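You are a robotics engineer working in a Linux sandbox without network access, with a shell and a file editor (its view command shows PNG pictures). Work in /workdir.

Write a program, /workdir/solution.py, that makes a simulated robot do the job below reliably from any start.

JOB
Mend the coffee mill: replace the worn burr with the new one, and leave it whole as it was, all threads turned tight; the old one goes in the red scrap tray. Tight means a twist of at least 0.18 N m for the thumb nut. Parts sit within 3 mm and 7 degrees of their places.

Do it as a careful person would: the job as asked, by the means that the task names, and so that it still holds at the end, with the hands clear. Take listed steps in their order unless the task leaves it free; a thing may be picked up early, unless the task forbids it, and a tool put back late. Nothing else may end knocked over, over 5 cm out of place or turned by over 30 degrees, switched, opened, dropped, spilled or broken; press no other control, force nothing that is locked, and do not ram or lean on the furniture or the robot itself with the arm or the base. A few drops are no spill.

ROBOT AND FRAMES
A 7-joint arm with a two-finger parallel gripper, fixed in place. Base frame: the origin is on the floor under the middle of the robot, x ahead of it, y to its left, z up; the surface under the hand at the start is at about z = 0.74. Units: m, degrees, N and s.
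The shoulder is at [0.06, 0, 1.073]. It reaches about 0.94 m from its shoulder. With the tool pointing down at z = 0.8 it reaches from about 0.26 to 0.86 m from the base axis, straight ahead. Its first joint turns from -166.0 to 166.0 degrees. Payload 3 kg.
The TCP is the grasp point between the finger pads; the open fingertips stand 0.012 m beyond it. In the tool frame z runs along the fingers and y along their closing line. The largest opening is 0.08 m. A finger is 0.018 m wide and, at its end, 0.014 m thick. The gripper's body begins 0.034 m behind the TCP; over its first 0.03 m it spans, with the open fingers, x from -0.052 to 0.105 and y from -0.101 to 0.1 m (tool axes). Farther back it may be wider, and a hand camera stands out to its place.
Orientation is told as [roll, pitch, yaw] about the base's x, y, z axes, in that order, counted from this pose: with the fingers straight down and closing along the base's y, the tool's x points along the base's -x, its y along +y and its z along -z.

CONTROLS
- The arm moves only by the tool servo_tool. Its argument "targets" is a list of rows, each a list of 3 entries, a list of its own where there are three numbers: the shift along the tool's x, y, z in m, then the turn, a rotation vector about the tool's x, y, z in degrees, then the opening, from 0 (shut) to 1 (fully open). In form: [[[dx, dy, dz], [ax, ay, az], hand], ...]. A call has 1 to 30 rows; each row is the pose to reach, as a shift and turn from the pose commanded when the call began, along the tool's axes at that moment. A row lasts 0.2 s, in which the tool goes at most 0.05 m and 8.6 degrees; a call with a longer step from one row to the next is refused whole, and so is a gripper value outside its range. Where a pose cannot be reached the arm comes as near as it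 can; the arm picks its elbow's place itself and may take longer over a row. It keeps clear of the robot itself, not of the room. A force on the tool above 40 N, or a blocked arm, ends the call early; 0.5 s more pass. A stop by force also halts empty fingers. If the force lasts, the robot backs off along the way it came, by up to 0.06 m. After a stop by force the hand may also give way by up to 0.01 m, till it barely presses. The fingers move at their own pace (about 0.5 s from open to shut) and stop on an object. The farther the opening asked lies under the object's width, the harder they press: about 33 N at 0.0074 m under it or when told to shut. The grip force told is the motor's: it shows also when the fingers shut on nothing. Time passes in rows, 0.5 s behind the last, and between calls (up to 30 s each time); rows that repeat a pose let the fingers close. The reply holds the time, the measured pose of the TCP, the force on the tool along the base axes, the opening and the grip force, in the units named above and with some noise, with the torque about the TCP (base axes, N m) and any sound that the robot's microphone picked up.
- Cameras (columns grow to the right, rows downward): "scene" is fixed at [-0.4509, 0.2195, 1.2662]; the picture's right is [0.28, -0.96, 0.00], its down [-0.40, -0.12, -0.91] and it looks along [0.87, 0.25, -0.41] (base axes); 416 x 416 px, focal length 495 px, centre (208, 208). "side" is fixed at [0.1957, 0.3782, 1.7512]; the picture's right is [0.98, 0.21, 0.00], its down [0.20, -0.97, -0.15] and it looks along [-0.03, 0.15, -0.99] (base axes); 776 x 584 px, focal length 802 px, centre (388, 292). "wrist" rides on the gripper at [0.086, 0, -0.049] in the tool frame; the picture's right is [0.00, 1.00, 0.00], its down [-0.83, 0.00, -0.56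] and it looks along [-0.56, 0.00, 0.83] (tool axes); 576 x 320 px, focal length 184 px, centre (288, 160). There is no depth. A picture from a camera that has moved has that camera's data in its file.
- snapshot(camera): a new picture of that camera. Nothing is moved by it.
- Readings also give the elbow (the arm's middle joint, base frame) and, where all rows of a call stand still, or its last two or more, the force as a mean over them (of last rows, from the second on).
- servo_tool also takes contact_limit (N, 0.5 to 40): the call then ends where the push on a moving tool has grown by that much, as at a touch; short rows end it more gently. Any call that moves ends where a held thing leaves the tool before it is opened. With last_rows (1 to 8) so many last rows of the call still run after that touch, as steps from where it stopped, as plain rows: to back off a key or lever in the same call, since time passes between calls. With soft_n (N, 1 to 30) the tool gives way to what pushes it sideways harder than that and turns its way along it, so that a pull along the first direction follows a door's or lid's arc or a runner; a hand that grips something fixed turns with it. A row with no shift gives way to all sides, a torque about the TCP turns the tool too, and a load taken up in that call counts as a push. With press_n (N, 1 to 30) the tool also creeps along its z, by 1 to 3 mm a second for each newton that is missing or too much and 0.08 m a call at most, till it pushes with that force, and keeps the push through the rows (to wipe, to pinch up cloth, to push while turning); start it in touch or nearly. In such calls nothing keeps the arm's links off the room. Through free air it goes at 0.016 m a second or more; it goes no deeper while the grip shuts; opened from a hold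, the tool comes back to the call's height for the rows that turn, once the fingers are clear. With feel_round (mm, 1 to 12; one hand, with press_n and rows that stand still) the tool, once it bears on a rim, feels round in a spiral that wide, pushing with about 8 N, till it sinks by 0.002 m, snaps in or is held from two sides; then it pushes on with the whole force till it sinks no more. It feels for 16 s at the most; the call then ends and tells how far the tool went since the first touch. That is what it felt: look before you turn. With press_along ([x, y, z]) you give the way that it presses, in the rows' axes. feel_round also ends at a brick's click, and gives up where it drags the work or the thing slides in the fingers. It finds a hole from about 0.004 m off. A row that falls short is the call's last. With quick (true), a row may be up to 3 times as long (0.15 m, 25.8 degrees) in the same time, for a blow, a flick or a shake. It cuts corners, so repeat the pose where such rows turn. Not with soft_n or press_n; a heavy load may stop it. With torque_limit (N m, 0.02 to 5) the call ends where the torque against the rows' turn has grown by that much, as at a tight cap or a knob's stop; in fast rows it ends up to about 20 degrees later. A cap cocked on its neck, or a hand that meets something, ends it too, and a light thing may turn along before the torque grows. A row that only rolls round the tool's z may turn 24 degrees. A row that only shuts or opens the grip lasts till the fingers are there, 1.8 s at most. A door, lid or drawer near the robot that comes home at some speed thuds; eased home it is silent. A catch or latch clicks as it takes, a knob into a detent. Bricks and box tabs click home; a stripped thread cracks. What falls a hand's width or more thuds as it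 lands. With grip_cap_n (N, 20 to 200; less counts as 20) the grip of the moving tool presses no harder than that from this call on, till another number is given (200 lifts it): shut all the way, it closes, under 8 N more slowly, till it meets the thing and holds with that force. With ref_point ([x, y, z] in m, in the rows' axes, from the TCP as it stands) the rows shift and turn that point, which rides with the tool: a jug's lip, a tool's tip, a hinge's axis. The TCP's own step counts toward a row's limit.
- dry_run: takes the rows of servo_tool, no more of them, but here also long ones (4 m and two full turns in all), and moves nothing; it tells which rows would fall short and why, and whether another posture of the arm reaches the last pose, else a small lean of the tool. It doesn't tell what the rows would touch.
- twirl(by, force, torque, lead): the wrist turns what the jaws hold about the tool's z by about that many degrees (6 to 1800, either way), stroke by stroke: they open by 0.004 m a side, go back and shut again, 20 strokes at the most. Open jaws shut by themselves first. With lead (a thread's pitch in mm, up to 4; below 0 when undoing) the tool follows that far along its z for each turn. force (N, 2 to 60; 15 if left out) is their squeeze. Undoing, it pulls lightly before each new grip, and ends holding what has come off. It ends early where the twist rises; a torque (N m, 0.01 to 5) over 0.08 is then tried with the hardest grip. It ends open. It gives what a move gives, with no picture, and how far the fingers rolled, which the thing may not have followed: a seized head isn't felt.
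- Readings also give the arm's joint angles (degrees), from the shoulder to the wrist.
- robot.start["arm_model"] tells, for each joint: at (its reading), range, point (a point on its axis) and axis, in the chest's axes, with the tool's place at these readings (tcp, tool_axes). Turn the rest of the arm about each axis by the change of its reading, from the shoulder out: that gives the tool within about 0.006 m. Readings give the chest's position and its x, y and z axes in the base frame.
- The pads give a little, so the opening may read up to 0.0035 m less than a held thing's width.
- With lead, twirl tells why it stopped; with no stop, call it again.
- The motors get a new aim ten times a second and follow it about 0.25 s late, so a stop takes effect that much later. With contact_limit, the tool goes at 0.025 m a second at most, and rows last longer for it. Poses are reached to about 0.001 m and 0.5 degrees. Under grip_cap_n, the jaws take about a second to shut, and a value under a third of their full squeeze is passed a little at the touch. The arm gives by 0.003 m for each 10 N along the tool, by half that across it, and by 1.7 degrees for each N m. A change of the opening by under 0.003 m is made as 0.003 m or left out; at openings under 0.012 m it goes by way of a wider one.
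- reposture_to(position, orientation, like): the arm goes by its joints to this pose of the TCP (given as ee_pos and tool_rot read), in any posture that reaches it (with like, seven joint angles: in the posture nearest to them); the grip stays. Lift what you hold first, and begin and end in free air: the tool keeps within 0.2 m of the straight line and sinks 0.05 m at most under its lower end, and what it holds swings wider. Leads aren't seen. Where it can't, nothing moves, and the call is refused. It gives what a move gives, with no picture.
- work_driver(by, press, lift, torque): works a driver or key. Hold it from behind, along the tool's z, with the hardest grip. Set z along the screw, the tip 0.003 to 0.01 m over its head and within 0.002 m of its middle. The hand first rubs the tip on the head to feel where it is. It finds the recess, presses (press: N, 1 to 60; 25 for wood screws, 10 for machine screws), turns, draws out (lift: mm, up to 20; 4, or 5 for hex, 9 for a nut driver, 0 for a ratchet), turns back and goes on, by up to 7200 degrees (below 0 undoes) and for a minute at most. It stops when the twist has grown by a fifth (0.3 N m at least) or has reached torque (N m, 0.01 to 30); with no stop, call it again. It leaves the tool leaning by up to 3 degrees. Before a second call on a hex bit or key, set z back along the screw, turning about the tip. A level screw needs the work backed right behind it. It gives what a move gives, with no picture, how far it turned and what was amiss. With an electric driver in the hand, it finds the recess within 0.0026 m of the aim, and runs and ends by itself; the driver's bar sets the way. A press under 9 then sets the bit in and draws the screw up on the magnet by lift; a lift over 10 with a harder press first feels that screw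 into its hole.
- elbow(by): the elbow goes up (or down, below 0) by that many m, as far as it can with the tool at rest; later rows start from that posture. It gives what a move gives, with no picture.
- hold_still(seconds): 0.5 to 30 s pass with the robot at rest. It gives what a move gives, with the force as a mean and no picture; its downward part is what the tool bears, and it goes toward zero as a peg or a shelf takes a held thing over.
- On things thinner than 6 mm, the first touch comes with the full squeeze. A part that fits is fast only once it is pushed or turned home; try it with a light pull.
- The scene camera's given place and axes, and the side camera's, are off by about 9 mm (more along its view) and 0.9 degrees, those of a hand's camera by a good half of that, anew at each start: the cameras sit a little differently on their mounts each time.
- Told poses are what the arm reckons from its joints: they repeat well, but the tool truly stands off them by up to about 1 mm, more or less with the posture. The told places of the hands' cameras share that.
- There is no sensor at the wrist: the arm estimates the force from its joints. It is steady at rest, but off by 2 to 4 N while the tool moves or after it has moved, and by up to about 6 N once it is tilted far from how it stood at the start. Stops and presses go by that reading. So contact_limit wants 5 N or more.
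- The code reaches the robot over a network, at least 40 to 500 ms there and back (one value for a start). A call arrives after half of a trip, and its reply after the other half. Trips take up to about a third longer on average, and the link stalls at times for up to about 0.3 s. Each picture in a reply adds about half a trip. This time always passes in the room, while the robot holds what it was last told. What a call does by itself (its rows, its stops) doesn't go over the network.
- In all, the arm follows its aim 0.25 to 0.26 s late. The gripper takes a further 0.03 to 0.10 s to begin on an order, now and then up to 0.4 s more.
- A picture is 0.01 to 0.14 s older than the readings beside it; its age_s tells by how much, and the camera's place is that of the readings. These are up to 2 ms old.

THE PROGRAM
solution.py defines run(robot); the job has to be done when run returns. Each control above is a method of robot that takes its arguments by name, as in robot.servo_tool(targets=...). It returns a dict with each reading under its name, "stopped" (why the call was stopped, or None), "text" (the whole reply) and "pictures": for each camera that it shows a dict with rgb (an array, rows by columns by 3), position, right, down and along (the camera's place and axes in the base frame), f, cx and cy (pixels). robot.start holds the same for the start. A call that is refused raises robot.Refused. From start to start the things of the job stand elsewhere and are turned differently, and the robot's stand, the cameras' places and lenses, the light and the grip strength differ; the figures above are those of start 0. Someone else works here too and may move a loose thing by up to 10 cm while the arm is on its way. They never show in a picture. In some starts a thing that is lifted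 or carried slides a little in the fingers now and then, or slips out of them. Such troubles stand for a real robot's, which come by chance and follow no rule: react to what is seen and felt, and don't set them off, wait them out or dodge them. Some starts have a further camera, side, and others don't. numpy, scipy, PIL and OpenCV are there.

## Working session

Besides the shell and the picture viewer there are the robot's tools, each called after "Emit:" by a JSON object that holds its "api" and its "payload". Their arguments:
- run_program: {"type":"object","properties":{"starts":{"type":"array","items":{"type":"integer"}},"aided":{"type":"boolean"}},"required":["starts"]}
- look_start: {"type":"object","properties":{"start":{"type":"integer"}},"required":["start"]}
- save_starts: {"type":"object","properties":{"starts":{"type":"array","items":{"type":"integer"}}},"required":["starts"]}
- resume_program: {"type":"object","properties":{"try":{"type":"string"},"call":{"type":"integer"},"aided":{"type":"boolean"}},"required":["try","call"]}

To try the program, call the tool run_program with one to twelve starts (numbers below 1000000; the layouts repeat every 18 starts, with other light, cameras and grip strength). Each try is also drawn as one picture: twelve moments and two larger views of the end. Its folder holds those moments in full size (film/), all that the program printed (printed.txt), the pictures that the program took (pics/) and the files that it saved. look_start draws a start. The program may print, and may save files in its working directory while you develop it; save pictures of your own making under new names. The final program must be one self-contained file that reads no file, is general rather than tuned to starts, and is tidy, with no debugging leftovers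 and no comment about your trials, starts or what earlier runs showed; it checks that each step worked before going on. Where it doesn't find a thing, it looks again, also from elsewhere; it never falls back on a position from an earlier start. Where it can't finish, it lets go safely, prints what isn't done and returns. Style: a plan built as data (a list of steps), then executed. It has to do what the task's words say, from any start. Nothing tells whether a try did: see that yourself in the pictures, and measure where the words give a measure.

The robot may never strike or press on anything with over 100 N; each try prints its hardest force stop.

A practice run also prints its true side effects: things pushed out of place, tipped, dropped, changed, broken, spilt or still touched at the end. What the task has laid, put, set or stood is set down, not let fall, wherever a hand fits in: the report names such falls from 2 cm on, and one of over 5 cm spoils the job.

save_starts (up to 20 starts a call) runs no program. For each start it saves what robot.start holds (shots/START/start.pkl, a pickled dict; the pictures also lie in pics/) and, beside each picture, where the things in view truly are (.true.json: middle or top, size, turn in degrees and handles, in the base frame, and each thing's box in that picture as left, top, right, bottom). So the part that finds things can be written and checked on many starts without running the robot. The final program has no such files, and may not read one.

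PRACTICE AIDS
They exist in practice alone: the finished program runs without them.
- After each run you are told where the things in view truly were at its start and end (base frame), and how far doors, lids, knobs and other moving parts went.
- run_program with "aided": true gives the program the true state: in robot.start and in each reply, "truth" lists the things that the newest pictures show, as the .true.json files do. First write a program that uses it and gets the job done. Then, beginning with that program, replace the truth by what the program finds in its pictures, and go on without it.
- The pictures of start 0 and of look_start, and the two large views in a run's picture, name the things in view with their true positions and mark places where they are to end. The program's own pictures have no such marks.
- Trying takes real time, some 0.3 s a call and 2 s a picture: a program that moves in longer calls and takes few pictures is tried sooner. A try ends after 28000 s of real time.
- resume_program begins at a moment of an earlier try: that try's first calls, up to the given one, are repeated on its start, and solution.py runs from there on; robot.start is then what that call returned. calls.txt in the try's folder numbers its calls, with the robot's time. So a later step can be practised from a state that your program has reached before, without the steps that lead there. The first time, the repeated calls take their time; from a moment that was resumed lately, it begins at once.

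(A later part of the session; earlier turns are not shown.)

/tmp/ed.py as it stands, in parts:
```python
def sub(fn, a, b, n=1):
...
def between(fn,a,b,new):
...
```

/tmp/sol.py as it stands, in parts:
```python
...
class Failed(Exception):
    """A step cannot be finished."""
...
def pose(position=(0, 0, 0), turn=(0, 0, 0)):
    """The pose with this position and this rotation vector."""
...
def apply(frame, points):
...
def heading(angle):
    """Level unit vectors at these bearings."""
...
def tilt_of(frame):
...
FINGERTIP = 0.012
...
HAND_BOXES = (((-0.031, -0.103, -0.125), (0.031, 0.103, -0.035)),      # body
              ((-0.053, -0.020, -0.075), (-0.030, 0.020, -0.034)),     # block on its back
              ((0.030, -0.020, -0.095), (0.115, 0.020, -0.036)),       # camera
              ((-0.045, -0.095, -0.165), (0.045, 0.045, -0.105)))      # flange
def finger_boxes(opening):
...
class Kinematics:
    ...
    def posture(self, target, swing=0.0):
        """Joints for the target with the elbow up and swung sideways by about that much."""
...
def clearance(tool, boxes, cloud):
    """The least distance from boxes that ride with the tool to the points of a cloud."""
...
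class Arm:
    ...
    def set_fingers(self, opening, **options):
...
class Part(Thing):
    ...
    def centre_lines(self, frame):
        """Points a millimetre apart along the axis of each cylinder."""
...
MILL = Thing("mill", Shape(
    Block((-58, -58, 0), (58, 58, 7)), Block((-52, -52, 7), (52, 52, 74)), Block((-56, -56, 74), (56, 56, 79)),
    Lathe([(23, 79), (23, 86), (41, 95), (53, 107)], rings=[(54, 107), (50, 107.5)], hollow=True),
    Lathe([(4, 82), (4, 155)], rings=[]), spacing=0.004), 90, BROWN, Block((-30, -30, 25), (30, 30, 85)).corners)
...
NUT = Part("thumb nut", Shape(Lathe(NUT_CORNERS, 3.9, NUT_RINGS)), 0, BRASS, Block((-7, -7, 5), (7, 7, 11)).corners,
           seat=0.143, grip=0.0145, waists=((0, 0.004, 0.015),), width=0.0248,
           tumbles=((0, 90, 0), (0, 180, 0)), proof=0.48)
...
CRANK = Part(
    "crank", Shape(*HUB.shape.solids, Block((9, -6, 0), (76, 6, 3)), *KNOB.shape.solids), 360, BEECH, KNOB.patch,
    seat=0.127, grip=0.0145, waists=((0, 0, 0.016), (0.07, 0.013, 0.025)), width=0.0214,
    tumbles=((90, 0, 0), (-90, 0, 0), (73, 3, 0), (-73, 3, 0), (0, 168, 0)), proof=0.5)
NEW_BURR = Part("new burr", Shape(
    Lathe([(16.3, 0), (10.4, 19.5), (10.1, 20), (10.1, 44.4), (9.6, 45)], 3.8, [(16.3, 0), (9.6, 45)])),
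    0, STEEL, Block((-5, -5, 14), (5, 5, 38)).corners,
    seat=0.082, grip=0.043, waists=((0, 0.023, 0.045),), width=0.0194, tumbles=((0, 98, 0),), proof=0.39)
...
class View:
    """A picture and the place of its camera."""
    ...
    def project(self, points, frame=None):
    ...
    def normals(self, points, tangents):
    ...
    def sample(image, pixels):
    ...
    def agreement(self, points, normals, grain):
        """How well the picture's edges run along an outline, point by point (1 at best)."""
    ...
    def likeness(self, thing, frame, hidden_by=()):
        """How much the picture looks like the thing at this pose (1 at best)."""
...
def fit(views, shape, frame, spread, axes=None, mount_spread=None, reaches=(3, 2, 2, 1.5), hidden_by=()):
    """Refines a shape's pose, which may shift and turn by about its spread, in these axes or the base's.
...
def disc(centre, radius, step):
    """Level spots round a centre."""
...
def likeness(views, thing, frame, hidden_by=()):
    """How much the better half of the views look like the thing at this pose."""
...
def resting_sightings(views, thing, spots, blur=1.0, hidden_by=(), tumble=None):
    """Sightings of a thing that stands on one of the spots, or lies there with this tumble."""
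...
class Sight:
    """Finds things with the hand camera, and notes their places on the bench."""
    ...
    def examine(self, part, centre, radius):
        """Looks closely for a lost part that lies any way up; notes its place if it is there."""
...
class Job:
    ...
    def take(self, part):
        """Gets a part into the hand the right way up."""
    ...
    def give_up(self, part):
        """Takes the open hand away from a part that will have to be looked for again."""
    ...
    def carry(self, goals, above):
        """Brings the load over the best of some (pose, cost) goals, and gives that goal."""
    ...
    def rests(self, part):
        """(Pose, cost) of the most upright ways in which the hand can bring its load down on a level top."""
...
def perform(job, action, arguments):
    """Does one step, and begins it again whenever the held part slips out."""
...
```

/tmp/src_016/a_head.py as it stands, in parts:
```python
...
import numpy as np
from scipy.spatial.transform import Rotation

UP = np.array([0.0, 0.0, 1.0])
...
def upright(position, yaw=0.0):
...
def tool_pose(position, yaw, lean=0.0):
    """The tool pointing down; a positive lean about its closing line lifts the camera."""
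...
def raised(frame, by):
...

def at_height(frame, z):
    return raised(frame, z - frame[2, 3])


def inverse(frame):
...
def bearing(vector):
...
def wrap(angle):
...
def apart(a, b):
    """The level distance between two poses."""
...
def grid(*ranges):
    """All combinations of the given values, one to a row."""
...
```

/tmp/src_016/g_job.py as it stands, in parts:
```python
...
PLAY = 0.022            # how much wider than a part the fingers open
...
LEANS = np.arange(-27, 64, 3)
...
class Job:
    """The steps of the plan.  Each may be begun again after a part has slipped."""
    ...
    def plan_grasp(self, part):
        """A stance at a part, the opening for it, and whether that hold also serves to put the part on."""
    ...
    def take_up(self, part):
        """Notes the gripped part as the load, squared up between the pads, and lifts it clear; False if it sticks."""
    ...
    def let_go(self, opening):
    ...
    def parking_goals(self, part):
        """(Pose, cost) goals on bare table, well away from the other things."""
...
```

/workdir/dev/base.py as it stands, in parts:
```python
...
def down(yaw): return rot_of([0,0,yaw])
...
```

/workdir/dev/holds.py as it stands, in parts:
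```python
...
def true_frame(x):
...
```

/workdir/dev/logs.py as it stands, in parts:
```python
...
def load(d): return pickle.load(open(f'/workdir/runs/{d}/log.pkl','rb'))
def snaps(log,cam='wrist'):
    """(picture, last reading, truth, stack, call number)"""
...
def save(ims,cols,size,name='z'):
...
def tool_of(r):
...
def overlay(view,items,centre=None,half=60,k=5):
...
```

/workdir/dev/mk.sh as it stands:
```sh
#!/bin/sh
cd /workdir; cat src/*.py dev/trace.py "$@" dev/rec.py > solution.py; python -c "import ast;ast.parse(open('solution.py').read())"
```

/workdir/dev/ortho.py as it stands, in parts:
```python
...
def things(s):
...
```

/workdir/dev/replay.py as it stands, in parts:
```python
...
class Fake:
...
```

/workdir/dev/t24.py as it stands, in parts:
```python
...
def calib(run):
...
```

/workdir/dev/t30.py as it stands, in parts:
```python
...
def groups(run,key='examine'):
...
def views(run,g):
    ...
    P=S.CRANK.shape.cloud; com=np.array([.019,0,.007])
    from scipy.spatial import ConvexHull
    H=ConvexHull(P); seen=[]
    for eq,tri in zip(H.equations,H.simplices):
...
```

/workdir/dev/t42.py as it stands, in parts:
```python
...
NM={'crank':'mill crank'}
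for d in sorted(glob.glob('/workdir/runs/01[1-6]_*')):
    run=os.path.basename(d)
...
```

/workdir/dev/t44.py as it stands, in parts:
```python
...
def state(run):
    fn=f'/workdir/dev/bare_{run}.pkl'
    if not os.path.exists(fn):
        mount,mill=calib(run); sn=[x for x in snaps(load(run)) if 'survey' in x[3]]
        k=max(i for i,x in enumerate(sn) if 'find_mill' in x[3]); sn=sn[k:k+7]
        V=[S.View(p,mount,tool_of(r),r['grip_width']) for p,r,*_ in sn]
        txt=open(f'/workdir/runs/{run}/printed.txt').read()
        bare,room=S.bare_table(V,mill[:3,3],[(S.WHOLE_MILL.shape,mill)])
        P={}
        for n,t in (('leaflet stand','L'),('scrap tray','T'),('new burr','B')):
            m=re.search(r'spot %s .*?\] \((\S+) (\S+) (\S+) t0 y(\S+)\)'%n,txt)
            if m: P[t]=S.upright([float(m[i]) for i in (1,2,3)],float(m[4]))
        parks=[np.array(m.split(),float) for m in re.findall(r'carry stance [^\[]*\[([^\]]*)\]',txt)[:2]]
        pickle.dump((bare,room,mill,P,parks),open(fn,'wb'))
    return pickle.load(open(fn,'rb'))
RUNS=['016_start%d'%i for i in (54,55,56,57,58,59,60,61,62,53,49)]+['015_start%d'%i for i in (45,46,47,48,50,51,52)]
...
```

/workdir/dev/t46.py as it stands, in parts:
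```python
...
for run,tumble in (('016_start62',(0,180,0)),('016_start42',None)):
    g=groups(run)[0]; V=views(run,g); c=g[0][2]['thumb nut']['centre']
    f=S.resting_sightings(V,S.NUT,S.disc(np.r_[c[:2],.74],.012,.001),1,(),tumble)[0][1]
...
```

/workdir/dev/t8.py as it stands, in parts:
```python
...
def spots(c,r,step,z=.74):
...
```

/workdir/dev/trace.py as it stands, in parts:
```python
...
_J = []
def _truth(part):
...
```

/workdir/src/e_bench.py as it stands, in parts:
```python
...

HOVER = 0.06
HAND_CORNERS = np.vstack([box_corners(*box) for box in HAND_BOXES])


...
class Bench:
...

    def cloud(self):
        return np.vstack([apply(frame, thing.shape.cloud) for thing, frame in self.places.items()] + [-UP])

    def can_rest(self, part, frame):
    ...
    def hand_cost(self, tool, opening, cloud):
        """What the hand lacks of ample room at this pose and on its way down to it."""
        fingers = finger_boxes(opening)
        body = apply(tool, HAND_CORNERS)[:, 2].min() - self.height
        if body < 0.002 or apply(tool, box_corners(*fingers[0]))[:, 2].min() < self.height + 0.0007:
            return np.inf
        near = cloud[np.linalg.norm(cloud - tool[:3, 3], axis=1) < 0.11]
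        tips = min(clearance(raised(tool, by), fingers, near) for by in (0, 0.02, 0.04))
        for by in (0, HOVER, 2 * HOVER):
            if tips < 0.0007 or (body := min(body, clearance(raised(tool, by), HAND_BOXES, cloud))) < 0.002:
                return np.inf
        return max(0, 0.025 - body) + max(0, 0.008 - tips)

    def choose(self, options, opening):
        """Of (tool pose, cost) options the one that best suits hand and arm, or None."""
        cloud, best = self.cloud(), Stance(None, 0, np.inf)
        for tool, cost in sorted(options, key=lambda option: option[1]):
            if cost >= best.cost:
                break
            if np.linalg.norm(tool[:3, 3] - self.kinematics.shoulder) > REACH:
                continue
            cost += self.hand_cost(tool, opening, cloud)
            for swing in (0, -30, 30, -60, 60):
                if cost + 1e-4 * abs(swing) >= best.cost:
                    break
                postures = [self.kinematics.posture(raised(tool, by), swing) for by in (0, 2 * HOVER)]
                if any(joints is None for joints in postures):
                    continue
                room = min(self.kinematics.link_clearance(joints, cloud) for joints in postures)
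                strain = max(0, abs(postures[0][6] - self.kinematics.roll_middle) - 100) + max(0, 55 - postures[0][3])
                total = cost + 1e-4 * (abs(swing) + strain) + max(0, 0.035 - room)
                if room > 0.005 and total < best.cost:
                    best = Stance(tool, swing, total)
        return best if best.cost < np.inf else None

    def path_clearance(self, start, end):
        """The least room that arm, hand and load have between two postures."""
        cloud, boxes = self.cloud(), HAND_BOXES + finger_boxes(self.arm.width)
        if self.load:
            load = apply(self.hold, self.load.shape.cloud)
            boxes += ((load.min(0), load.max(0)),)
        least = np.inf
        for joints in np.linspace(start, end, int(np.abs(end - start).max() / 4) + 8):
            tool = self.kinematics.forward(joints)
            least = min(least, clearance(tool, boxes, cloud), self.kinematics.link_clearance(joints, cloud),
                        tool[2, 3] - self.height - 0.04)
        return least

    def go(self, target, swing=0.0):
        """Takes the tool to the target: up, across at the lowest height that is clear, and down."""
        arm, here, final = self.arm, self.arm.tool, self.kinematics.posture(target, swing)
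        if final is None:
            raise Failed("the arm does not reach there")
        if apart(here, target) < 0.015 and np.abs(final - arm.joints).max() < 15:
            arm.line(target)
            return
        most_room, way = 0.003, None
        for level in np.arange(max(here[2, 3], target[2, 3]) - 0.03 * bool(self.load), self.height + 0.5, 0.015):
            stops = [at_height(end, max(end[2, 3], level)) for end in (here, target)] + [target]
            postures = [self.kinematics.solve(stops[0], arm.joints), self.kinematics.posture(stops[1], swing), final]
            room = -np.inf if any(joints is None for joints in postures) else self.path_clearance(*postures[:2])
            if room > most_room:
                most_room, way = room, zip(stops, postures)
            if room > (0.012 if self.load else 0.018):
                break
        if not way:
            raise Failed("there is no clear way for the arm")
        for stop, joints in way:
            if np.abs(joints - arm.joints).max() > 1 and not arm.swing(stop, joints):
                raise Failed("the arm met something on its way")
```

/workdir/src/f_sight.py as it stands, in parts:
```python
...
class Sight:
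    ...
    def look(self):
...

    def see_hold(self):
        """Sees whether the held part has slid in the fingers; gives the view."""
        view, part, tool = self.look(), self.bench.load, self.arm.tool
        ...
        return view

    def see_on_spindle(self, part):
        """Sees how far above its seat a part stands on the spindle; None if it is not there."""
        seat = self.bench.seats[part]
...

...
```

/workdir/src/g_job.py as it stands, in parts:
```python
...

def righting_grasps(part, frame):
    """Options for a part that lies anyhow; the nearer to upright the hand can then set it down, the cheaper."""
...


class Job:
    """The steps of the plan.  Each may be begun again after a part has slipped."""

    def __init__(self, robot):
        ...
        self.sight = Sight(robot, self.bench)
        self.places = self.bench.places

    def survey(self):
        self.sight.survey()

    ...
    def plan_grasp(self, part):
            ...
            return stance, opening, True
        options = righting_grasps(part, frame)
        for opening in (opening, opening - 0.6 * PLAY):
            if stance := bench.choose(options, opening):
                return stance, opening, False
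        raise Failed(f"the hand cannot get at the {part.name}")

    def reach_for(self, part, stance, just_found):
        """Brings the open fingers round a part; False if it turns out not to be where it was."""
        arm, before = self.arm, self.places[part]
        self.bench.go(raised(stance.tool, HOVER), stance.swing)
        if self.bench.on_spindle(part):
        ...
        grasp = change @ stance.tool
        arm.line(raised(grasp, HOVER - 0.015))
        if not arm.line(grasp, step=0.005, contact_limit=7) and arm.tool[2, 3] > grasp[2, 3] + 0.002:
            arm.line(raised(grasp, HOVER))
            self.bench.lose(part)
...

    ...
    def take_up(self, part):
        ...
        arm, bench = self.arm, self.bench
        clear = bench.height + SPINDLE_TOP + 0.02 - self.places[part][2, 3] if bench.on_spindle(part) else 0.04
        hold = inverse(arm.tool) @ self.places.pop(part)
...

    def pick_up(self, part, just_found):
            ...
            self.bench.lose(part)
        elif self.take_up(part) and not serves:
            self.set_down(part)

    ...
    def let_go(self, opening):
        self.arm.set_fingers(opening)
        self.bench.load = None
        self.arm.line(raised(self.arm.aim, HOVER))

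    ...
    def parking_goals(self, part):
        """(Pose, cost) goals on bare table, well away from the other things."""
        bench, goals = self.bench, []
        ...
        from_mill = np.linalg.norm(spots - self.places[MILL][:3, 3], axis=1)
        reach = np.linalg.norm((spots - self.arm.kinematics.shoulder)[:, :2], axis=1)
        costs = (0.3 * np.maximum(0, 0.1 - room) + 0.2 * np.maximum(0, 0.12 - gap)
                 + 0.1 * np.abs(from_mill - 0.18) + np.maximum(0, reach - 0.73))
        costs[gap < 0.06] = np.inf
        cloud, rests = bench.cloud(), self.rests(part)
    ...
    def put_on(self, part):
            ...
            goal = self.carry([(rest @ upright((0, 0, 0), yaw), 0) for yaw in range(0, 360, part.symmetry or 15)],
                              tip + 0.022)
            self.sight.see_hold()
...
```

View /workdir/dev/z.png

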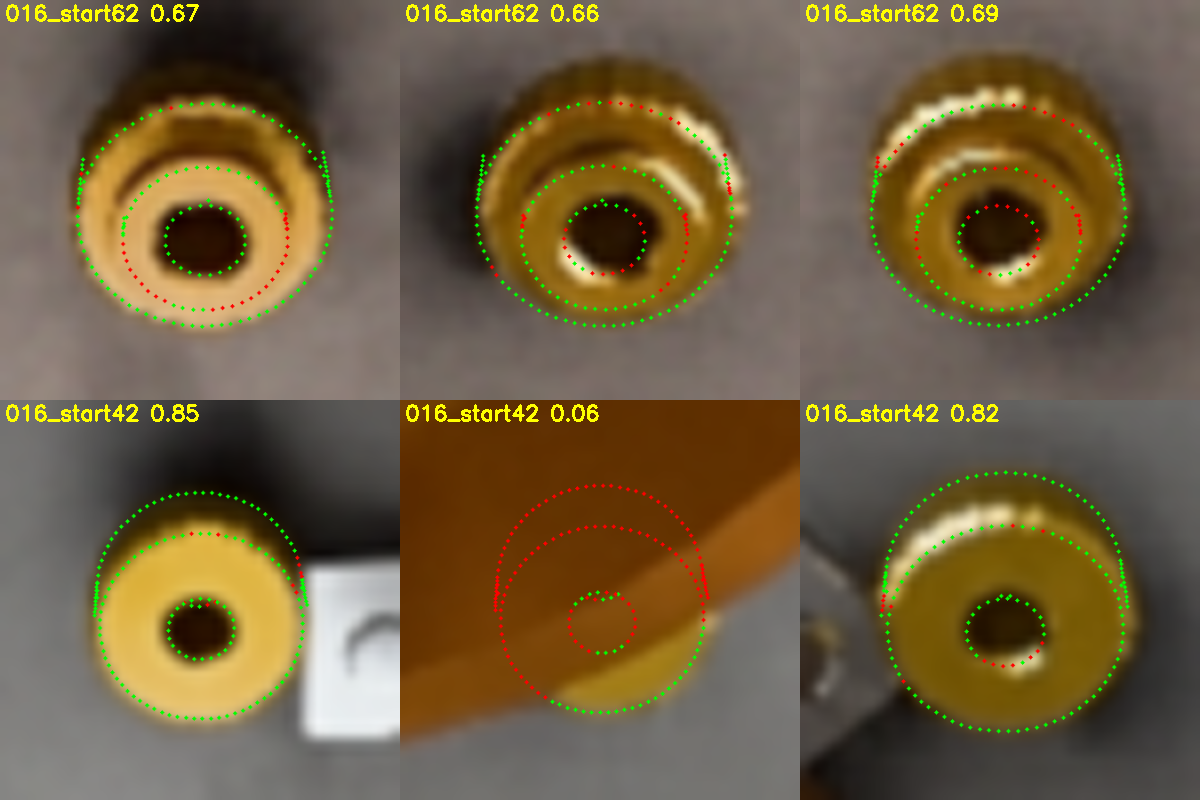

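```bash
cd /workdir/dev; cat > t45.py <<'E'
"""collar ring in the top face of the nut, on all logged close views"""
from t33 import *
def ring(v,f,r):
    out=S.heading(np.arange(0,360,10)); p=S.apply(f,r*out+.015*S.UP); t=np.cross(S.UP,out)@f[:3,:3].T
    return v.agreement(p,v.normals(p,t),v.grain).mean()
up=[]
for d in sorted(glob.glob('/workdir/runs/01[1-6]_*')):
    run=os.path.basename(d)
    try: sn=snaps(load(run)); mount,mill=calib(run)
    except Exception as e: continue
    cases=[g for g in groups(run) if 'thumb nut' in g[0][2] and np.linalg.norm(np.mean([x[1]['ee_pos'] for x in g],0)[:2]-g[0][2]['thumb nut']['centre'][:2])<.04 and g[0][2]['thumb nut']['centre'][2]<.76]
    cases+=[[x] for x in sn if 'reach_for' in x[3] and 'thumb nut' in x[2] and np.linalg.norm(np.subtract(x[1]['ee_pos'],x[2]['thumb nut']['centre'])[:2])<.01 and x[2]['thumb nut']['centre'][2]<.76]
    for g in cases:
        x=g[0][2]['thumb nut']; V=views(run,g)
        f=S.resting_sightings(V,S.NUT,S.disc(np.r_[x['centre'][:2],.74],.012,.001))[0][1]
        a=np.array([[ring(v,f,r) for r in (.007,.008,.009)] for v in V])
        if len(g)>1 or x['tilt']>5: print(run,'tilt',x['tilt'],np.round(a,2).tolist(),flush=True)
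        else: up.append(a[0])
up=np.array(up); print(len(up),np.round(up.mean(0),2),np.round(np.sort(up,0)[-4:],2))
E
timeout 560 python t45.py
```

```text
012_start10 tilt 0 [[0.6, 0.3, 0.59], [0.03, 0.0, 0.01], [0.51, 0.31, 0.5]]
012_start2 tilt 0 [[0.47, 0.3, 0.65], [0.59, 0.22, 0.51], [0.01, -0.02, 0.0]]
012_start2 tilt 0 [[0.55, 0.24, 0.59], [0.61, 0.34, 0.49], [0.09, 0.01, 0.06]]
012_start4 tilt 0 [[0.54, 0.33, 0.57], [0.71, 0.36, 0.55], [0.19, 0.07, 0.13]]
013_start22 tilt 0 [[0.46, 0.26, 0.53], [0.59, 0.26, 0.44], [0.06, -0.0, 0.04]]
016_start42 tilt 0 [[0.28, -0.0, 0.19], [0.04, 0.03, 0.12], [0.57, 0.24, 0.48]]
016_start62 tilt 180 [[0.38, 0.48, 0.63], [0.42, 0.38, 0.68], [0.61, 0.45, 0.67]]
016_start62 tilt 180 [[0.52, 0.67, 0.66]]
46 [0.4  0.26 0.4 ] [[0.52 0.45 0.53]
 [0.53 0.47 0.54]
 [0.53 0.48 0.55]
 [0.6  0.53 0.56]]
```

```bash
cd /workdir/dev; python - <<'E'
s=open('t45.py').read()
s=s.replace("return v.agreement(p,v.normals(p,t),v.grain).mean()","return np.percentile(np.sqrt(v.sample(v.energy,v.project(p))),80)*10")
s=s.replace("(.007,.008,.009)","(.0075,.008,.0085)").replace("np.sort(up,0)[-4:]","np.sort(up,0)[-5:]")
open('t45.py','w').write(s)
E
timeout 560 python t45.py
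```

```text
012_start10 tilt 0 [[1.0199999809265137, 0.8799999952316284, 1.059999942779541], [0.10000000149011612, 0.09000000357627869, 0.09000000357627869], [1.409999966621399, 1.159999966621399, 1.440000057220459]]
012_start2 tilt 0 [[0.8500000238418579, 0.7099999785423279, 1.0199999809265137], [0.7400000095367432, 0.5699999928474426, 0.8999999761581421], [0.12999999523162842, 0.11999999731779099, 0.14000000059604645]]
012_start2 tilt 0 [[0.699999988079071, 0.5600000023841858, 0.7200000286102295], [0.6000000238418579, 0.49000000953674316, 0.9399999976158142], [0.12999999523162842, 0.10999999940395355, 0.12999999523162842]]
012_start4 tilt 0 [[1.0199999809265137, 0.9300000071525574, 1.4199999570846558], [0.7599999904632568, 0.7099999785423279, 0.9800000190734863], [0.3100000023841858, 0.25999999046325684, 0.25]]
013_start22 tilt 0 [[0.9300000071525574, 0.949999988079071, 1.1799999475479126], [0.8999999761581421, 0.7599999904632568, 0.8700000047683716], [0.11999999731779099, 0.10999999940395355, 0.11999999731779099]]
016_start42 tilt 0 [[0.3700000047683716, 0.30000001192092896, 0.33000001311302185], [1.1399999856948853, 1.2599999904632568, 1.1100000143051147], [0.75, 0.6499999761581421, 0.8199999928474426]]
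016_start62 tilt 180 [[0.8199999928474426, 1.1799999475479126, 1.5199999809265137], [2.7100000381469727, 2.759999990463257, 2.5799999237060547], [2.4200000762939453, 2.609999895095825, 2.680000066757202]]
016_start62 tilt 180 [[4.039999961853027, 3.2699999809265137, 3.259999990463257]]
46 [0.71 0.79 1.18] [[1.16 1.53 1.96]
 [1.2  1.59 1.98]
 [1.22 1.72 2.42]
 [1.29 1.9  2.57]
 [1.33 1.9  2.58]]
```

```bash
cd /workdir/dev; cat > t47.py <<'E'
from t33 import *
FLIP=S.pose((0,0,.015),(180,0,0)); ims=[]; D=[]
for d in sorted(glob.glob('/workdir/runs/01[4-6]_*')):
    run=os.path.basename(d)
    sn=snaps(load(run)); mount,mill=calib(run)
    for p,r,T,st,i in sn:
        x=T.get('thumb nut'); tool=tool_of(r)
        if 'see_hold' in st and x and np.linalg.norm(np.subtract(x['centre'],r['ee_pos']))<.015:
            v=S.View(p,mount,tool,r['grip_width']); f=true_frame(x)
            fs=[S.fit([v],S.NUT.shape,g,(.001,.001,.001,3,3,0)) for g in (f,f@FLIP)]
            a,b=[v.likeness(S.NUT,g) for g in fs]; D.append((round(float(b-a),2),x['tilt']))
            if x['tilt']>90 or b-a>-.15 or len(ims)<2:
                for g,s in zip(fs,(a,b)): ims.append(('%s t%d %.2f'%(run[4:],x['tilt'],s),overlay(v,[(S.NUT.shape,g)],x['centre'],36,4)))
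print(sorted(D)); save(ims[:18],6,(240,240))
E
timeout 560 python t47.py
```

```text
[(-0.75, 0), (-0.75, 0), (-0.73, 0), (-0.73, 0), (-0.73, 1), (-0.71, 0), (-0.71, 0), (-0.71, 0), (-0.7, 0), (-0.7, 0), (-0.7, 0), (-0.7, 0), (-0.7, 0), (-0.7, 1), (-0.69, 0), (-0.69, 0), (-0.69, 0), (-0.69, 0), (-0.69, 0), (-0.68, 0), (-0.68, 0), (-0.68, 0), (-0.67, 0), (-0.66, 0), (-0.66, 0), (-0.66, 0), (-0.66, 0), (-0.65, 0), (-0.65, 0), (-0.65, 0), (-0.64, 0), (-0.64, 0), (-0.64, 0), (-0.64, 0), (-0.64, 0), (-0.63, 0), (-0.63, 0), (-0.63, 0), (-0.63, 0), (-0.63, 0), (-0.62, 0), (-0.62, 0), (-0.62, 0), (-0.62, 1), (-0.61, 0), (-0.61, 0), (-0.6, 0), (-0.6, 0), (-0.59, 0), (-0.58, 0), (-0.58, 0), (-0.57, 1), (-0.56, 0), (-0.54, 0), (-0.54, 0), (-0.52, 0), (-0.5, 0), (-0.49, 0), (-0.49, 0), (-0.46, 0), (-0.44, 0), (-0.4, 0), (-0.36, 0), (-0.35, 0), (-0.33, 0), (-0.25, 1), (0.33, 180)]
```

View /workdir/dev/z.png

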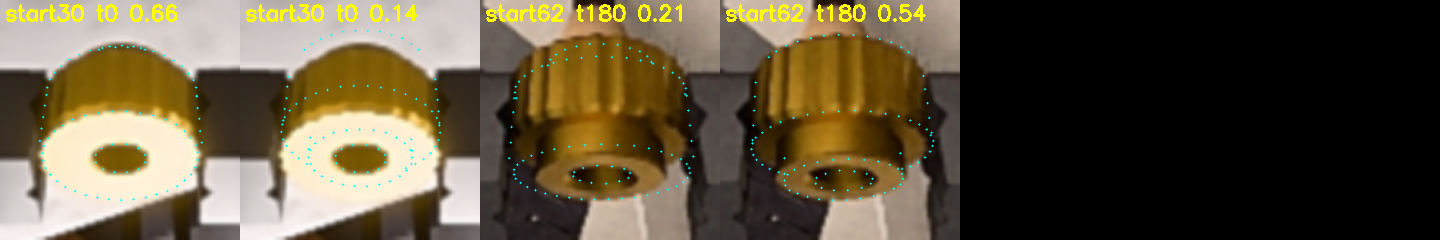

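```bash
cd /workdir/src; cat > /tmp/e3.py <<'E'
import sys; sys.path.insert(0,'/tmp')
from ed import *
sub('a_head.py','''def at_height(frame, z):''','''def backed(tool, by):
    """The tool raised by that much within the plane of its pads."""
    way = UP - tool[:3, 1] * tool[2, 1]
    return pose(way * by / way[2]) @ tool


def at_height(frame, z):''')
sub('a_head.py','from scipy.spatial.transform','from scipy.spatial import ConvexHull\nfrom scipy.spatial.transform')
sub('e_bench.py','clearance(raised(tool, by), fingers, near)','clearance(backed(tool, by), fingers, near)')
sub('e_bench.py','clearance(raised(tool, by), HAND_BOXES, cloud)','clearance(backed(tool, by), HAND_BOXES, cloud)')
sub('e_bench.py','posture(raised(tool, by), swing)','posture(backed(tool, by), swing)')
sub('e_bench.py','''    def cloud(self):
        return np.vstack([apply(frame, thing.shape.cloud) for thing, frame in self.places.items()] + [-UP])
''','''    def leeway(self, spots):
        """How far each spot lies from the table's edge and from the end of the arm's reach."""
        edges = ConvexHull(self.bare[:, :2]).equations
        reach = np.linalg.norm((spots - self.kinematics.shoulder)[:, :2], axis=1)
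        return np.minimum(-(spots[:, :2] @ edges[:, :2].T + edges[:, 2]).max(1), 0.88 - reach)

    def cloud(self, without=None):
        return np.vstack([apply(frame, thing.shape.cloud) for thing, frame in self.places.items()
                          if thing is not without] + [-UP])
''')
sub('e_bench.py','''            boxes += ((load.min(0), load.max(0)),)''','''            boxes += ((load.min(0), load.max(0) + (0, 0, SAG)),)''')
sub('e_bench.py','''HOVER = 0.06
''','''HOVER = 0.06
SAG = 0.005             # how far a load may hang lower than it was last seen
''')
sub('e_bench.py','''        for level in np.arange(max(here[2, 3], target[2, 3]) - 0.03 * bool(self.load), self.height + 0.5, 0.015):''',
'''        lowest = (min if self.load else max)(here[2, 3], target[2, 3])
        for level in np.arange(lowest, self.height + 0.5, 0.015):''')
sub('e_bench.py','"""Takes the tool to the target: up, across at the lowest height that is clear, and down."""','"""Takes the tool to the target: up, across by the lowest way that is clear, and down."""')
sub('f_sight.py','''    def see_on_spindle(self, part):''','''    def finds_nut_reversed(self):
        """Sees which way up the gripped nut is, as its collar shows only from close by; True if not as noted."""
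        view, noted = self.look(), self.places[NUT]
        frames = noted, noted @ pose(UP * NUT.shape.cloud[:, 2].max(), (180, 0, 0))
        as_noted, turned = (view.likeness(NUT, fit([view], NUT.shape, frame, [0.0015] * 3 + [3] * 3)) for frame in frames)
        if turned > as_noted + 0.05:
            self.places[NUT] = frames[1]
        return self.places[NUT] is not noted

    def see_on_spindle(self, part):''')
between('g_job.py','def righting_grasps','class Job','''def grasp_turns(axis):
    """Turns of the tool whose closing line runs about square to an axis; a roll serves where none is level."""
    for yaw, lean in grid(bearing(axis) + np.arange(0, 360, 15), LEANS):
        turn = tool_pose((0, 0, 0), yaw, lean)
        _, y, z = axis @ turn[:3, :3]
        roll = 0 if abs(y) < 0.3 else (np.degrees(np.arctan2(-y, z)) + 90) % 180 - 90
        if abs(roll) < 42:
            yield turn @ pose(turn=(roll, 0, 0)), 0.0001 * abs(lean) + 0.001 * abs(roll)


def righting_grasps(part, frame):
    """Options for a part that lies anyhow; the nearer to upright the hand can then set it down, the cheaper."""
    axis, options = frame[:3, 2], []
    shifts = grid((-0.009, -0.006, -0.003, 0, 0.003, 0.006, 0.009), [0], (-0.009, -0.006, -0.003, 0))
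    for turn, cost in grasp_turns(axis):
        x, askew, z = axis @ turn[:3, :3]
        tilt_left = np.abs(wrap(np.degrees(np.arctan2(-x, -z)) + LEANS[LEANS < 50])).min()
        for rank, line in enumerate(part.centre_lines(frame)):
            tool = pose(line.mean(0)) @ turn
            across, _, along = np.abs(apply(inverse(tool), line) - shifts[:, None]).T
            for shift, between_pads in zip(shifts, np.sum((across < 0.009) & (along < FINGERTIP), 0)):
                if between_pads >= 6:
                    options.append((tool @ pose(shift), cost + 0.002 * tilt_left + 0.003 * max(0, 10 - between_pads)
                                    + 0.06 * abs(askew) + 0.3 * np.linalg.norm(shift) + 0.02 * rank))
    return options


''')
sub('g_job.py','''        self.places = self.bench.places

''','''        self.places = self.bench.places
        self.tried = []         # the awkward holds attempted so far

''')
sub('g_job.py','''        options = righting_grasps(part, frame)
        for opening in (opening, opening - 0.6 * PLAY):
            if stance := bench.choose(options, opening):
                return stance, opening, False
''','''        others, shut = bench.cloud(without=part), finger_boxes(part.width + 0.002)
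        others = np.vstack([others[np.linalg.norm(others - frame[:3, 3], axis=1) < 0.13], -UP])
        options = [(tool, cost + 0.05 * sum(np.abs(tool - before).max() < 0.35 and apart(tool, before) < 0.015
                                            for before in self.tried))
                   for tool, cost in righting_grasps(part, frame) if clearance(tool, shut, others) > 0]
        for opening in (opening, opening - 0.6 * PLAY):
            if stance := bench.choose(options, opening):
                self.tried.append(stance.tool)
                return stance, opening, False
''')
sub('g_job.py','self.bench.go(raised(stance.tool, HOVER), stance.swing)','self.bench.go(backed(stance.tool, HOVER), stance.swing)')
sub('g_job.py','arm.line(raised(grasp, HOVER - 0.015))','arm.line(backed(grasp, HOVER - 0.015))')
sub('g_job.py','arm.line(raised(grasp, HOVER))','arm.line(backed(grasp, HOVER))')
sub('g_job.py','''        self.bench.load = None
        self.arm.line(raised(self.arm.aim, HOVER))''','''        self.bench.load = None
        self.arm.line(backed(self.arm.aim, HOVER))''')
sub('g_job.py','''        elif self.take_up(part) and not serves:''','''        elif part is NUT and self.sight.finds_nut_reversed():
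            self.let_go(opening)
        elif self.take_up(part) and not serves:''')
sub('g_job.py','SPINDLE_TOP + 0.02 - self.places','SPINDLE_TOP + 0.025 - self.places')
sub('g_job.py','tip + 0.022','tip + 0.025',0)
between('g_job.py','        reach = np.linalg.norm((spots - self.arm','        costs[gap < 0.06]','''        costs = (0.3 * np.maximum(0, 0.08 - room) + 0.2 * np.maximum(0, 0.12 - gap)
                 + 0.1 * np.abs(from_mill - 0.18) + 0.4 * np.maximum(0, 0.18 - bench.leeway(spots)))
''')
sub('g_job.py','on bare table, well away from the other things."""','on bare table, well away from its edges and from the other things."""')
E
python /tmp/e3.py; cd ../dev; cat > t48.py <<'E'
from t44 import *
def job_at(run):
    bare,room,mill,P,parks=state(run); job=S.Job(Fake(load(run))); b=job.bench; b.bare,b.room=bare,room
    job.places[S.MILL]=mill
    for t,th in (('L',S.LEAFLET),('T',S.TRAY),('B',S.NEW_BURR)):
        if t in P: job.places[th]=P[t]
    txt=open(f'/workdir/runs/{run}/printed.txt').read()
    y=[x for n,k,r in load(run) for x in (r.get('truth') or []) if x['name']=='mill crank'][0]['yaw']
    b.seats={p:S.raised(mill,p.seat) for p in (S.NUT,S.CRANK,S.WORN_BURR,S.NEW_BURR)}
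    b.seats[S.CRANK]=S.upright(b.seats[S.CRANK][:3,3],y)
    job.places.update({p:b.seats[p] for p in (S.NUT,S.CRANK,S.WORN_BURR)})
    job.sight.mount=calib(run)[0]
    return job,parks
if __name__=='__main__':
  ims=[]
  for run in RUNS:
    job,old=job_at(run); b=job.bench; mill=job.places[S.MILL]; new=[]; txt=''
    for part in (S.NUT,S.CRANK):
        st,op,ok=job.plan_grasp(part); b.hold=S.inverse(st.tool)@job.places.pop(part); b.load=part
        s=b.choose([(g@S.inverse(b.hold),c) for g,c in job.parking_goals(part)],op)
        job.places[part]=s.tool@b.hold; b.load=None; new.append(s.tool[:3,3])
    back=[job.plan_grasp(p) for p in (S.CRANK,S.NUT)]
    print(run,'old',np.round(b.leeway(np.array(old)),2),'new',np.round(b.leeway(np.array(new)),2),[(round(x[0].cost,3),x[2]) for x in back],flush=True)
    im=np.zeros((400,400,3),np.uint8); px=lambda p:(200+(np.asarray(p)[...,:2]-mill[:2,3])*(500,-500)).round().astype(int)
    for u,r in zip(px(b.bare),b.leeway(b.bare)): im[u[1]-1:u[1]+1,u[0]-1:u[0]+1]=int(60+np.clip(r,0,.18)*900)
    for th,f in job.places.items():
        for u in px(S.apply(f,th.shape.cloud)): cv2.circle(im,tuple(map(int,u)),0,{S.NUT:(255,255,0),S.CRANK:(0,200,0),S.TRAY:(255,0,0),S.NEW_BURR:(0,255,255)}.get(th,(0,0,255)),-1)
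    ims.append((run,im))
  save(ims,6,(260,260))
E
time timeout 570 python t48.py
```

```text
016_start54 old [0.04 0.05] new [0.1 0.1] [(np.float64(0.019), True), (np.float64(0.005), True)]
016_start55 old [0.05 0.02] new [0.12 0.06] [(np.float64(0.009), True), (np.float64(0.015), True)]
016_start56 old [0.17 0.1 ] new [0.18 0.16] [(np.float64(0.009), True), (np.float64(0.007), True)]
016_start57 old [0.1  0.15] new [0.15 0.13] [(np.float64(0.009), True), (np.float64(0.0), True)]
016_start58 old [0.17 0.14] new [0.18 0.16] [(np.float64(0.009), True), (np.float64(0.007), True)]
016_start59 old [0.1  0.02] new [0.13 0.12] [(np.float64(0.009), True), (np.float64(0.001), True)]
016_start60 old [0.08 0.14] new [0.16 0.13] [(np.float64(0.009), True), (np.float64(0.007), True)]
016_start61 old [0.08 0.06] new [0.12 0.12] [(np.float64(0.01), True), (np.float64(0.0), True)]
016_start62 old [0.17 0.1 ] new [0.18 0.17] [(np.float64(0.009), True), (np.float64(0.003), True)]
016_start53 old [0.08 0.07] new [0.09 0.1 ] [(np.float64(0.012), True), (np.float64(0.0), True)]
016_start49 old [0.11 0.06] new [0.14 0.12] [(np.float64(0.009), True), (np.float64(0.007), True)]
015_start45 old [0.1  0.06] new [0.16 0.11] [(np.float64(0.009), True), (np.float64(0.003), True)]
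015_start46 old [0.06 0.12] new [0.14 0.11] [(np.float64(0.014), True), (np.float64(0.023), True)]
015_start47 old [0.04 0.03] new [0.09 0.09] [(np.float64(0.035), True), (np.float64(0.001), True)]
015_start48 old [0.13 0.16] new [0.18 0.15] [(np.float64(0.009), True), (np.float64(0.005), True)]
015_start50 old [0.15 0.06] new [0.16 0.13] [(np.float64(0.009), True), (np.float64(0.006), True)]
015_start51 old [0.1  0.05] new [0.14 0.12] [(np.float64(0.009), True), (np.float64(0.003), True)]
015_start52 old [0.09 0.07] new [0.12 0.08] [(np.float64(0.009), True), (np.float64(0.0), True)]
real	7m28.497s
user	7m19.349s
sys	0m1.782s
```

View /workdir/dev/z.png

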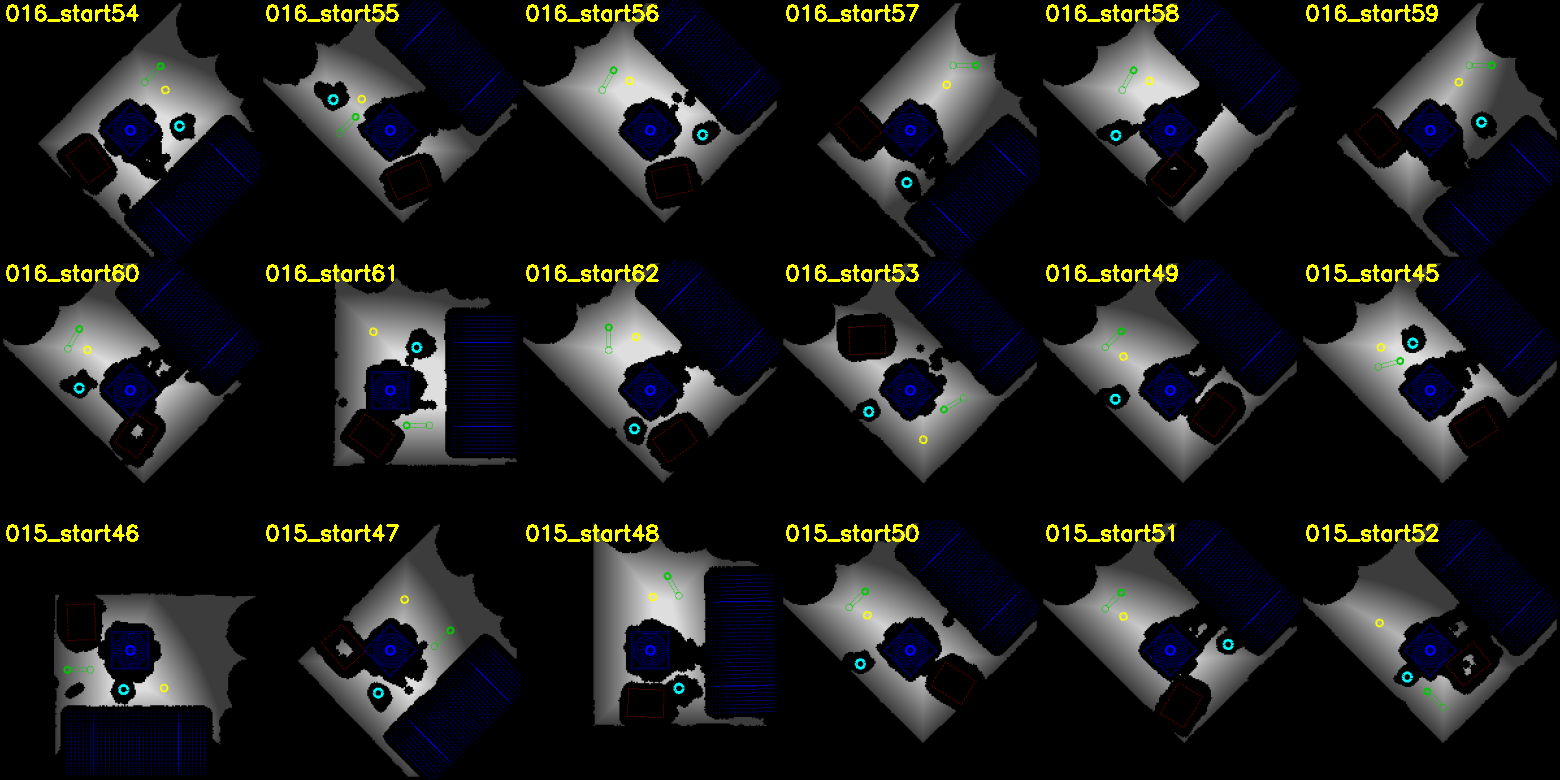

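```bash
cd /workdir/dev; cat > t49.py <<'E'
from t48 import *
run,name=sys.argv[1:3]; part=N[name]
job,_=job_at(run); g=groups(run)[0]; T={}
for x in g: T.update(x[2])
fn=f'/tmp/pose_{run}.pkl'
for n,p in N.items():
    job.places.pop(p,None)
    if p is not part and n in T: job.places[p]=true_frame(T[n])
if not os.path.exists(fn):
    V=views(run,g); job.sight.look_round=lambda *a:V
    job.sight.examine(part,job.places[S.MILL][:3,3]+(0,0,.11),.06); pickle.dump(job.places[part],open(fn,'wb'))
job.places[part]=pickle.load(open(fn,'rb'))
for k in range(3):
    t=time.time(); st,op,ok=job.plan_grasp(part); R=st.tool
    print('cost %.3f op %.3f'%(st.cost,op),'roll %.0f lean %.0f'%(np.degrees(np.arcsin(R[2,1])),np.degrees(np.arcsin(R[2,0]))),'yaw %.0f'%S.bearing(R[:3,0]),np.round(R[:3,3],3),'axis in tool',np.round(job.places[part][:3,2]@R[:3,:3],2),'%.0fs'%(time.time()-t),flush=True)
    if k==0:
        job.bench.hold=S.inverse(R)@job.places[part]; print([(round(S.tilt_of(r)),round(c,3)) for r,c in job.rests(part)])
E
(python t49.py 016_start49 "new burr" > /tmp/o1 2>&1 &) ; python t49.py 016_start56 "mill crank"; sleep 5; cat /tmp/o1
```

```text
cost 0.184 op 0.043 roll 0 lean 3 yaw -31 [0.348 0.509 0.861] axis in tool [ 0.91 -0.    0.41] 33s
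[(51, np.float64(0.133)), (54, np.float64(0.139)), (57, np.float64(0.145)), (60, np.float64(0.151)), (63, np.float64(0.157)), (66, np.float64(0.163)), (69, np.float64(0.169)), (72, np.float64(0.175))]
cost 0.234 op 0.043 roll 0 lean 3 yaw -31 [0.348 0.509 0.861] axis in tool [ 0.91 -0.    0.41] 56s
cost 0.236 op 0.043 roll 0 lean 36 yaw -31 [0.348 0.509 0.863] axis in tool [ 0.54 -0.    0.84] 55s
cost 0.034 op 0.041 roll 0 lean 21 yaw -90 [0.405 0.62  0.87 ] axis in tool [-0.14 -0.27 -0.95] 49s
[(0, np.float64(0.0)), (16, np.float64(0.062)), (16, np.float64(0.062)), (16, np.float64(0.062)), (17, np.float64(0.063)), (17, np.float64(0.064)), (18, np.float64(0.066)), (18, np.float64(0.067))]
cost 0.038 op 0.041 roll 0 lean -0 yaw -90 [0.405 0.617 0.874] axis in tool [-0.47 -0.27 -0.84] 53s
cost 0.041 op 0.041 roll 0 lean -0 yaw 30 [0.397 0.603 0.868] axis in tool [ 0.47 -0.27 -0.84] 69s
```

```bash
cd /workdir/runs; for d in 016_* 015_*; do echo $d $(stat -c %y $d/solution.py | cut -c12-19) $(stat -c %y $d/printed.txt | cut -c12-19) $(grep -o "real [0-9]* s, cpu [0-9]* s" $d/printed.txt); done; ls ../dev/*.py | tr '\n' ' '; nproc
```

```text
016_start42 00:30:26 01:10:13 real 2384 s, cpu 356 s
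016_start49 00:31:43 02:21:21 real 6574 s, cpu 3897 s
016_start53 00:30:25 01:00:08 real 1780 s, cpu 184 s
016_start54 00:31:43 01:44:09 real 4342 s, cpu 1169 s
016_start55 00:31:41 01:45:09 real 4404 s, cpu 1773 s
016_start56 00:31:01 01:37:00 real 3957 s, cpu 1553 s
016_start57 00:31:04 00:58:17 real 1630 s, cpu 140 s
016_start58 00:30:25 00:58:31 real 1683 s, cpu 155 s
016_start59 00:31:39 00:56:13 real 1471 s, cpu 150 s
016_start60 00:31:04 00:54:42 real 1414 s, cpu 130 s
016_start61 00:31:05 00:52:57 real 1309 s, cpu 99 s
016_start62 00:30:25 01:12:10 real 2502 s, cpu 139 s
015_start36 23:58:03 00:21:20 real 1393 s, cpu 156 s
015_start42 23:58:03 00:25:12 real 1626 s, cpu 583 s
015_start43 23:57:26 00:24:12 real 1602 s, cpu 99 s
015_start44 23:58:47 00:18:54 real 1200 s, cpu 105 s
015_start45 23:58:03 00:23:31 real 1525 s, cpu 160 s
015_start46 23:58:04 00:24:57 real 1610 s, cpu 188 s
015_start47 23:57:26 00:16:53 real 1164 s, cpu 92 s
015_start48 23:58:47 00:21:34 real 1360 s, cpu 132 s
015_start49 23:57:26 00:08:28 real 659 s, cpu 72 s
015_start50 23:58:46 00:19:03 real 1210 s, cpu 93 s
015_start51 23:58:46 00:24:01 real 1510 s, cpu 100 s
015_start52 23:57:27 00:20:17 real 1367 s, cpu 140 s
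../dev/armvis.py ../dev/base.py ../dev/drop.py ../dev/holds.py ../dev/logs.py ../dev/mont.py ../dev/ortho.py ../dev/overview.py ../dev/rec.py ../dev/replay.py ../dev/scene.py ../dev/show.py ../dev/survey.py ../dev/t1.py ../dev/t10.py ../dev/t11.py ../dev/t12.py ../dev/t13.py ../dev/t14.py ../dev/t15.py ../dev/t16.py ../dev/t17.py ../dev/t18.py ../dev/t19.py ../dev/t2.py ../dev/t20.py ../dev/t21.py ../dev/t22.py ../dev/t23.py ../dev/t24.py ../dev/t25.py ../dev/t26.py ../dev/t27.py ../dev/t28.py ../dev/t29.py ../dev/t3.py ../dev/t30.py ../dev/t31.py ../dev/t32.py ../dev/t33.py ../dev/t34.py ../dev/t35.py ../dev/t36.py ../dev/t37.py ../dev/t38.py ../dev/t39.py ../dev/t4.py ../dev/t40.py ../dev/t41.py ../dev/t42.py ../dev/t43.py ../dev/t44.py ../dev/t45.py ../dev/t46.py ../dev/t47.py ../dev/t48.py ../dev/t49.py ../dev/t5.py ../dev/t6.py ../dev/t7.py ../dev/t8.py ../dev/t9.py ../dev/trace.py ../dev/tri.py ../dev/v1.py ../dev/v2.py ../dev/zoom0.py 2
```

```bash
cd /workdir; cat > dev/drops.py <<'E'


# ---- practice only: drop tests
import time as _t
_T0 = _t.time(); _rng = []
class _Abort(Exception): pass
def _true(part):
    name = {'crank': 'mill crank'}.get(part.name, part.name)
    for x in (_J[0].arm.reading.get('truth') or []):
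        if x['name'] == name: return x
_scan = Sight.scan; _scans = [0]
def _sc(self, thing, spot):
    _scans[0] += 1
    if _scans[0] > 5: raise Failed('harness: too many scans')
    return _scan(self, thing, spot)
Sight.scan = _sc
_pick = Job.pick_up; _picks = [0]
def _pk_(self, part, just_found):
    _picks[0] += 1
    if _picks[0] > 6 or _t.time() - _T0 > 6500: raise Failed('harness: too many picks or too late')
    return _pick(self, part, just_found)
Job.pick_up = _pk_
def drop(job, part, near):
    if not _rng: _rng.append(np.random.default_rng(int(abs(job.places[MILL][0, 3]) * 1e7) % 100000))
    rng = _rng[0]; mill = job.places[MILL][:3, 3]
    if _t.time() - _T0 > 5000: return
    job.take(part)
    for _ in range(30):
        r = rng.uniform(0.015, 0.06) if near else rng.uniform(0.05, 0.12)
        az = rng.uniform(0, 360); yaw = rng.uniform(0, 360)
        at = mill + r * heading(az) + UP * (0.185 - 0.45 * r)
        if job.bench.leeway(at[None])[0] < 0.1: continue
        try:
            job.carry([(upright(at, yaw + d), 1e-4 * d) for d in range(0, 360, 30)], 0); break
        except Failed: pass
    job.arm.set_fingers(part.width + 0.012); job.give_up(part); job.sight.robot.hold_still(seconds=1.5)
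    job.arm.set_fingers(part.width + PLAY)
    x = _true(part); print('DROP %s r %.3f ->' % (part.name, r), x and ('r %.3f z %.3f t%s' % (np.linalg.norm(np.subtract(x['centre'], mill)[:2]), x['centre'][2] - .74, x['tilt'])))
    if x and x['centre'][2] < .7: raise Failed('harness: floor')
    job.take(part); print('  RECOVERED real %.0f' % (_t.time() - _T0))
def _group(part, nears, after):
    def drops(job):
        try:
            for near in nears:
                _scans[0] = _picks[0] = 0
                perform(job, drop, (part, near))
            _scans[0] = _picks[0] = 0
            perform(job, after, (part,))
        except Failed as e:
            print('\nGROUP FAILED', part.name, e, _truth(part))
            if job.bench.load: perform(job, Job.withdraw, ())
        _scans[0] = _picks[0] = 0
    return drops
PLAN = PLAN[:2] + [('nut', _group(NUT, (1, 0), Job.park)), ('crank', _group(CRANK, (1, 0), Job.park)), PLAN[4],
                   ('burr', _group(NEW_BURR, (1, 0, 1), Job.put_on))]
E
cat > dev/quiet.py <<'E'


# ---- practice only: keep the tail of the printout short
_run0 = run
def run(robot):
    _run0(robot); print('\n' * 1500)
E
sh dev/mk.sh dev/drops.py dev/quiet.py; rm -rf /tmp/src_017; cp -r src /tmp/src_017
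```

```text
(no output)
```

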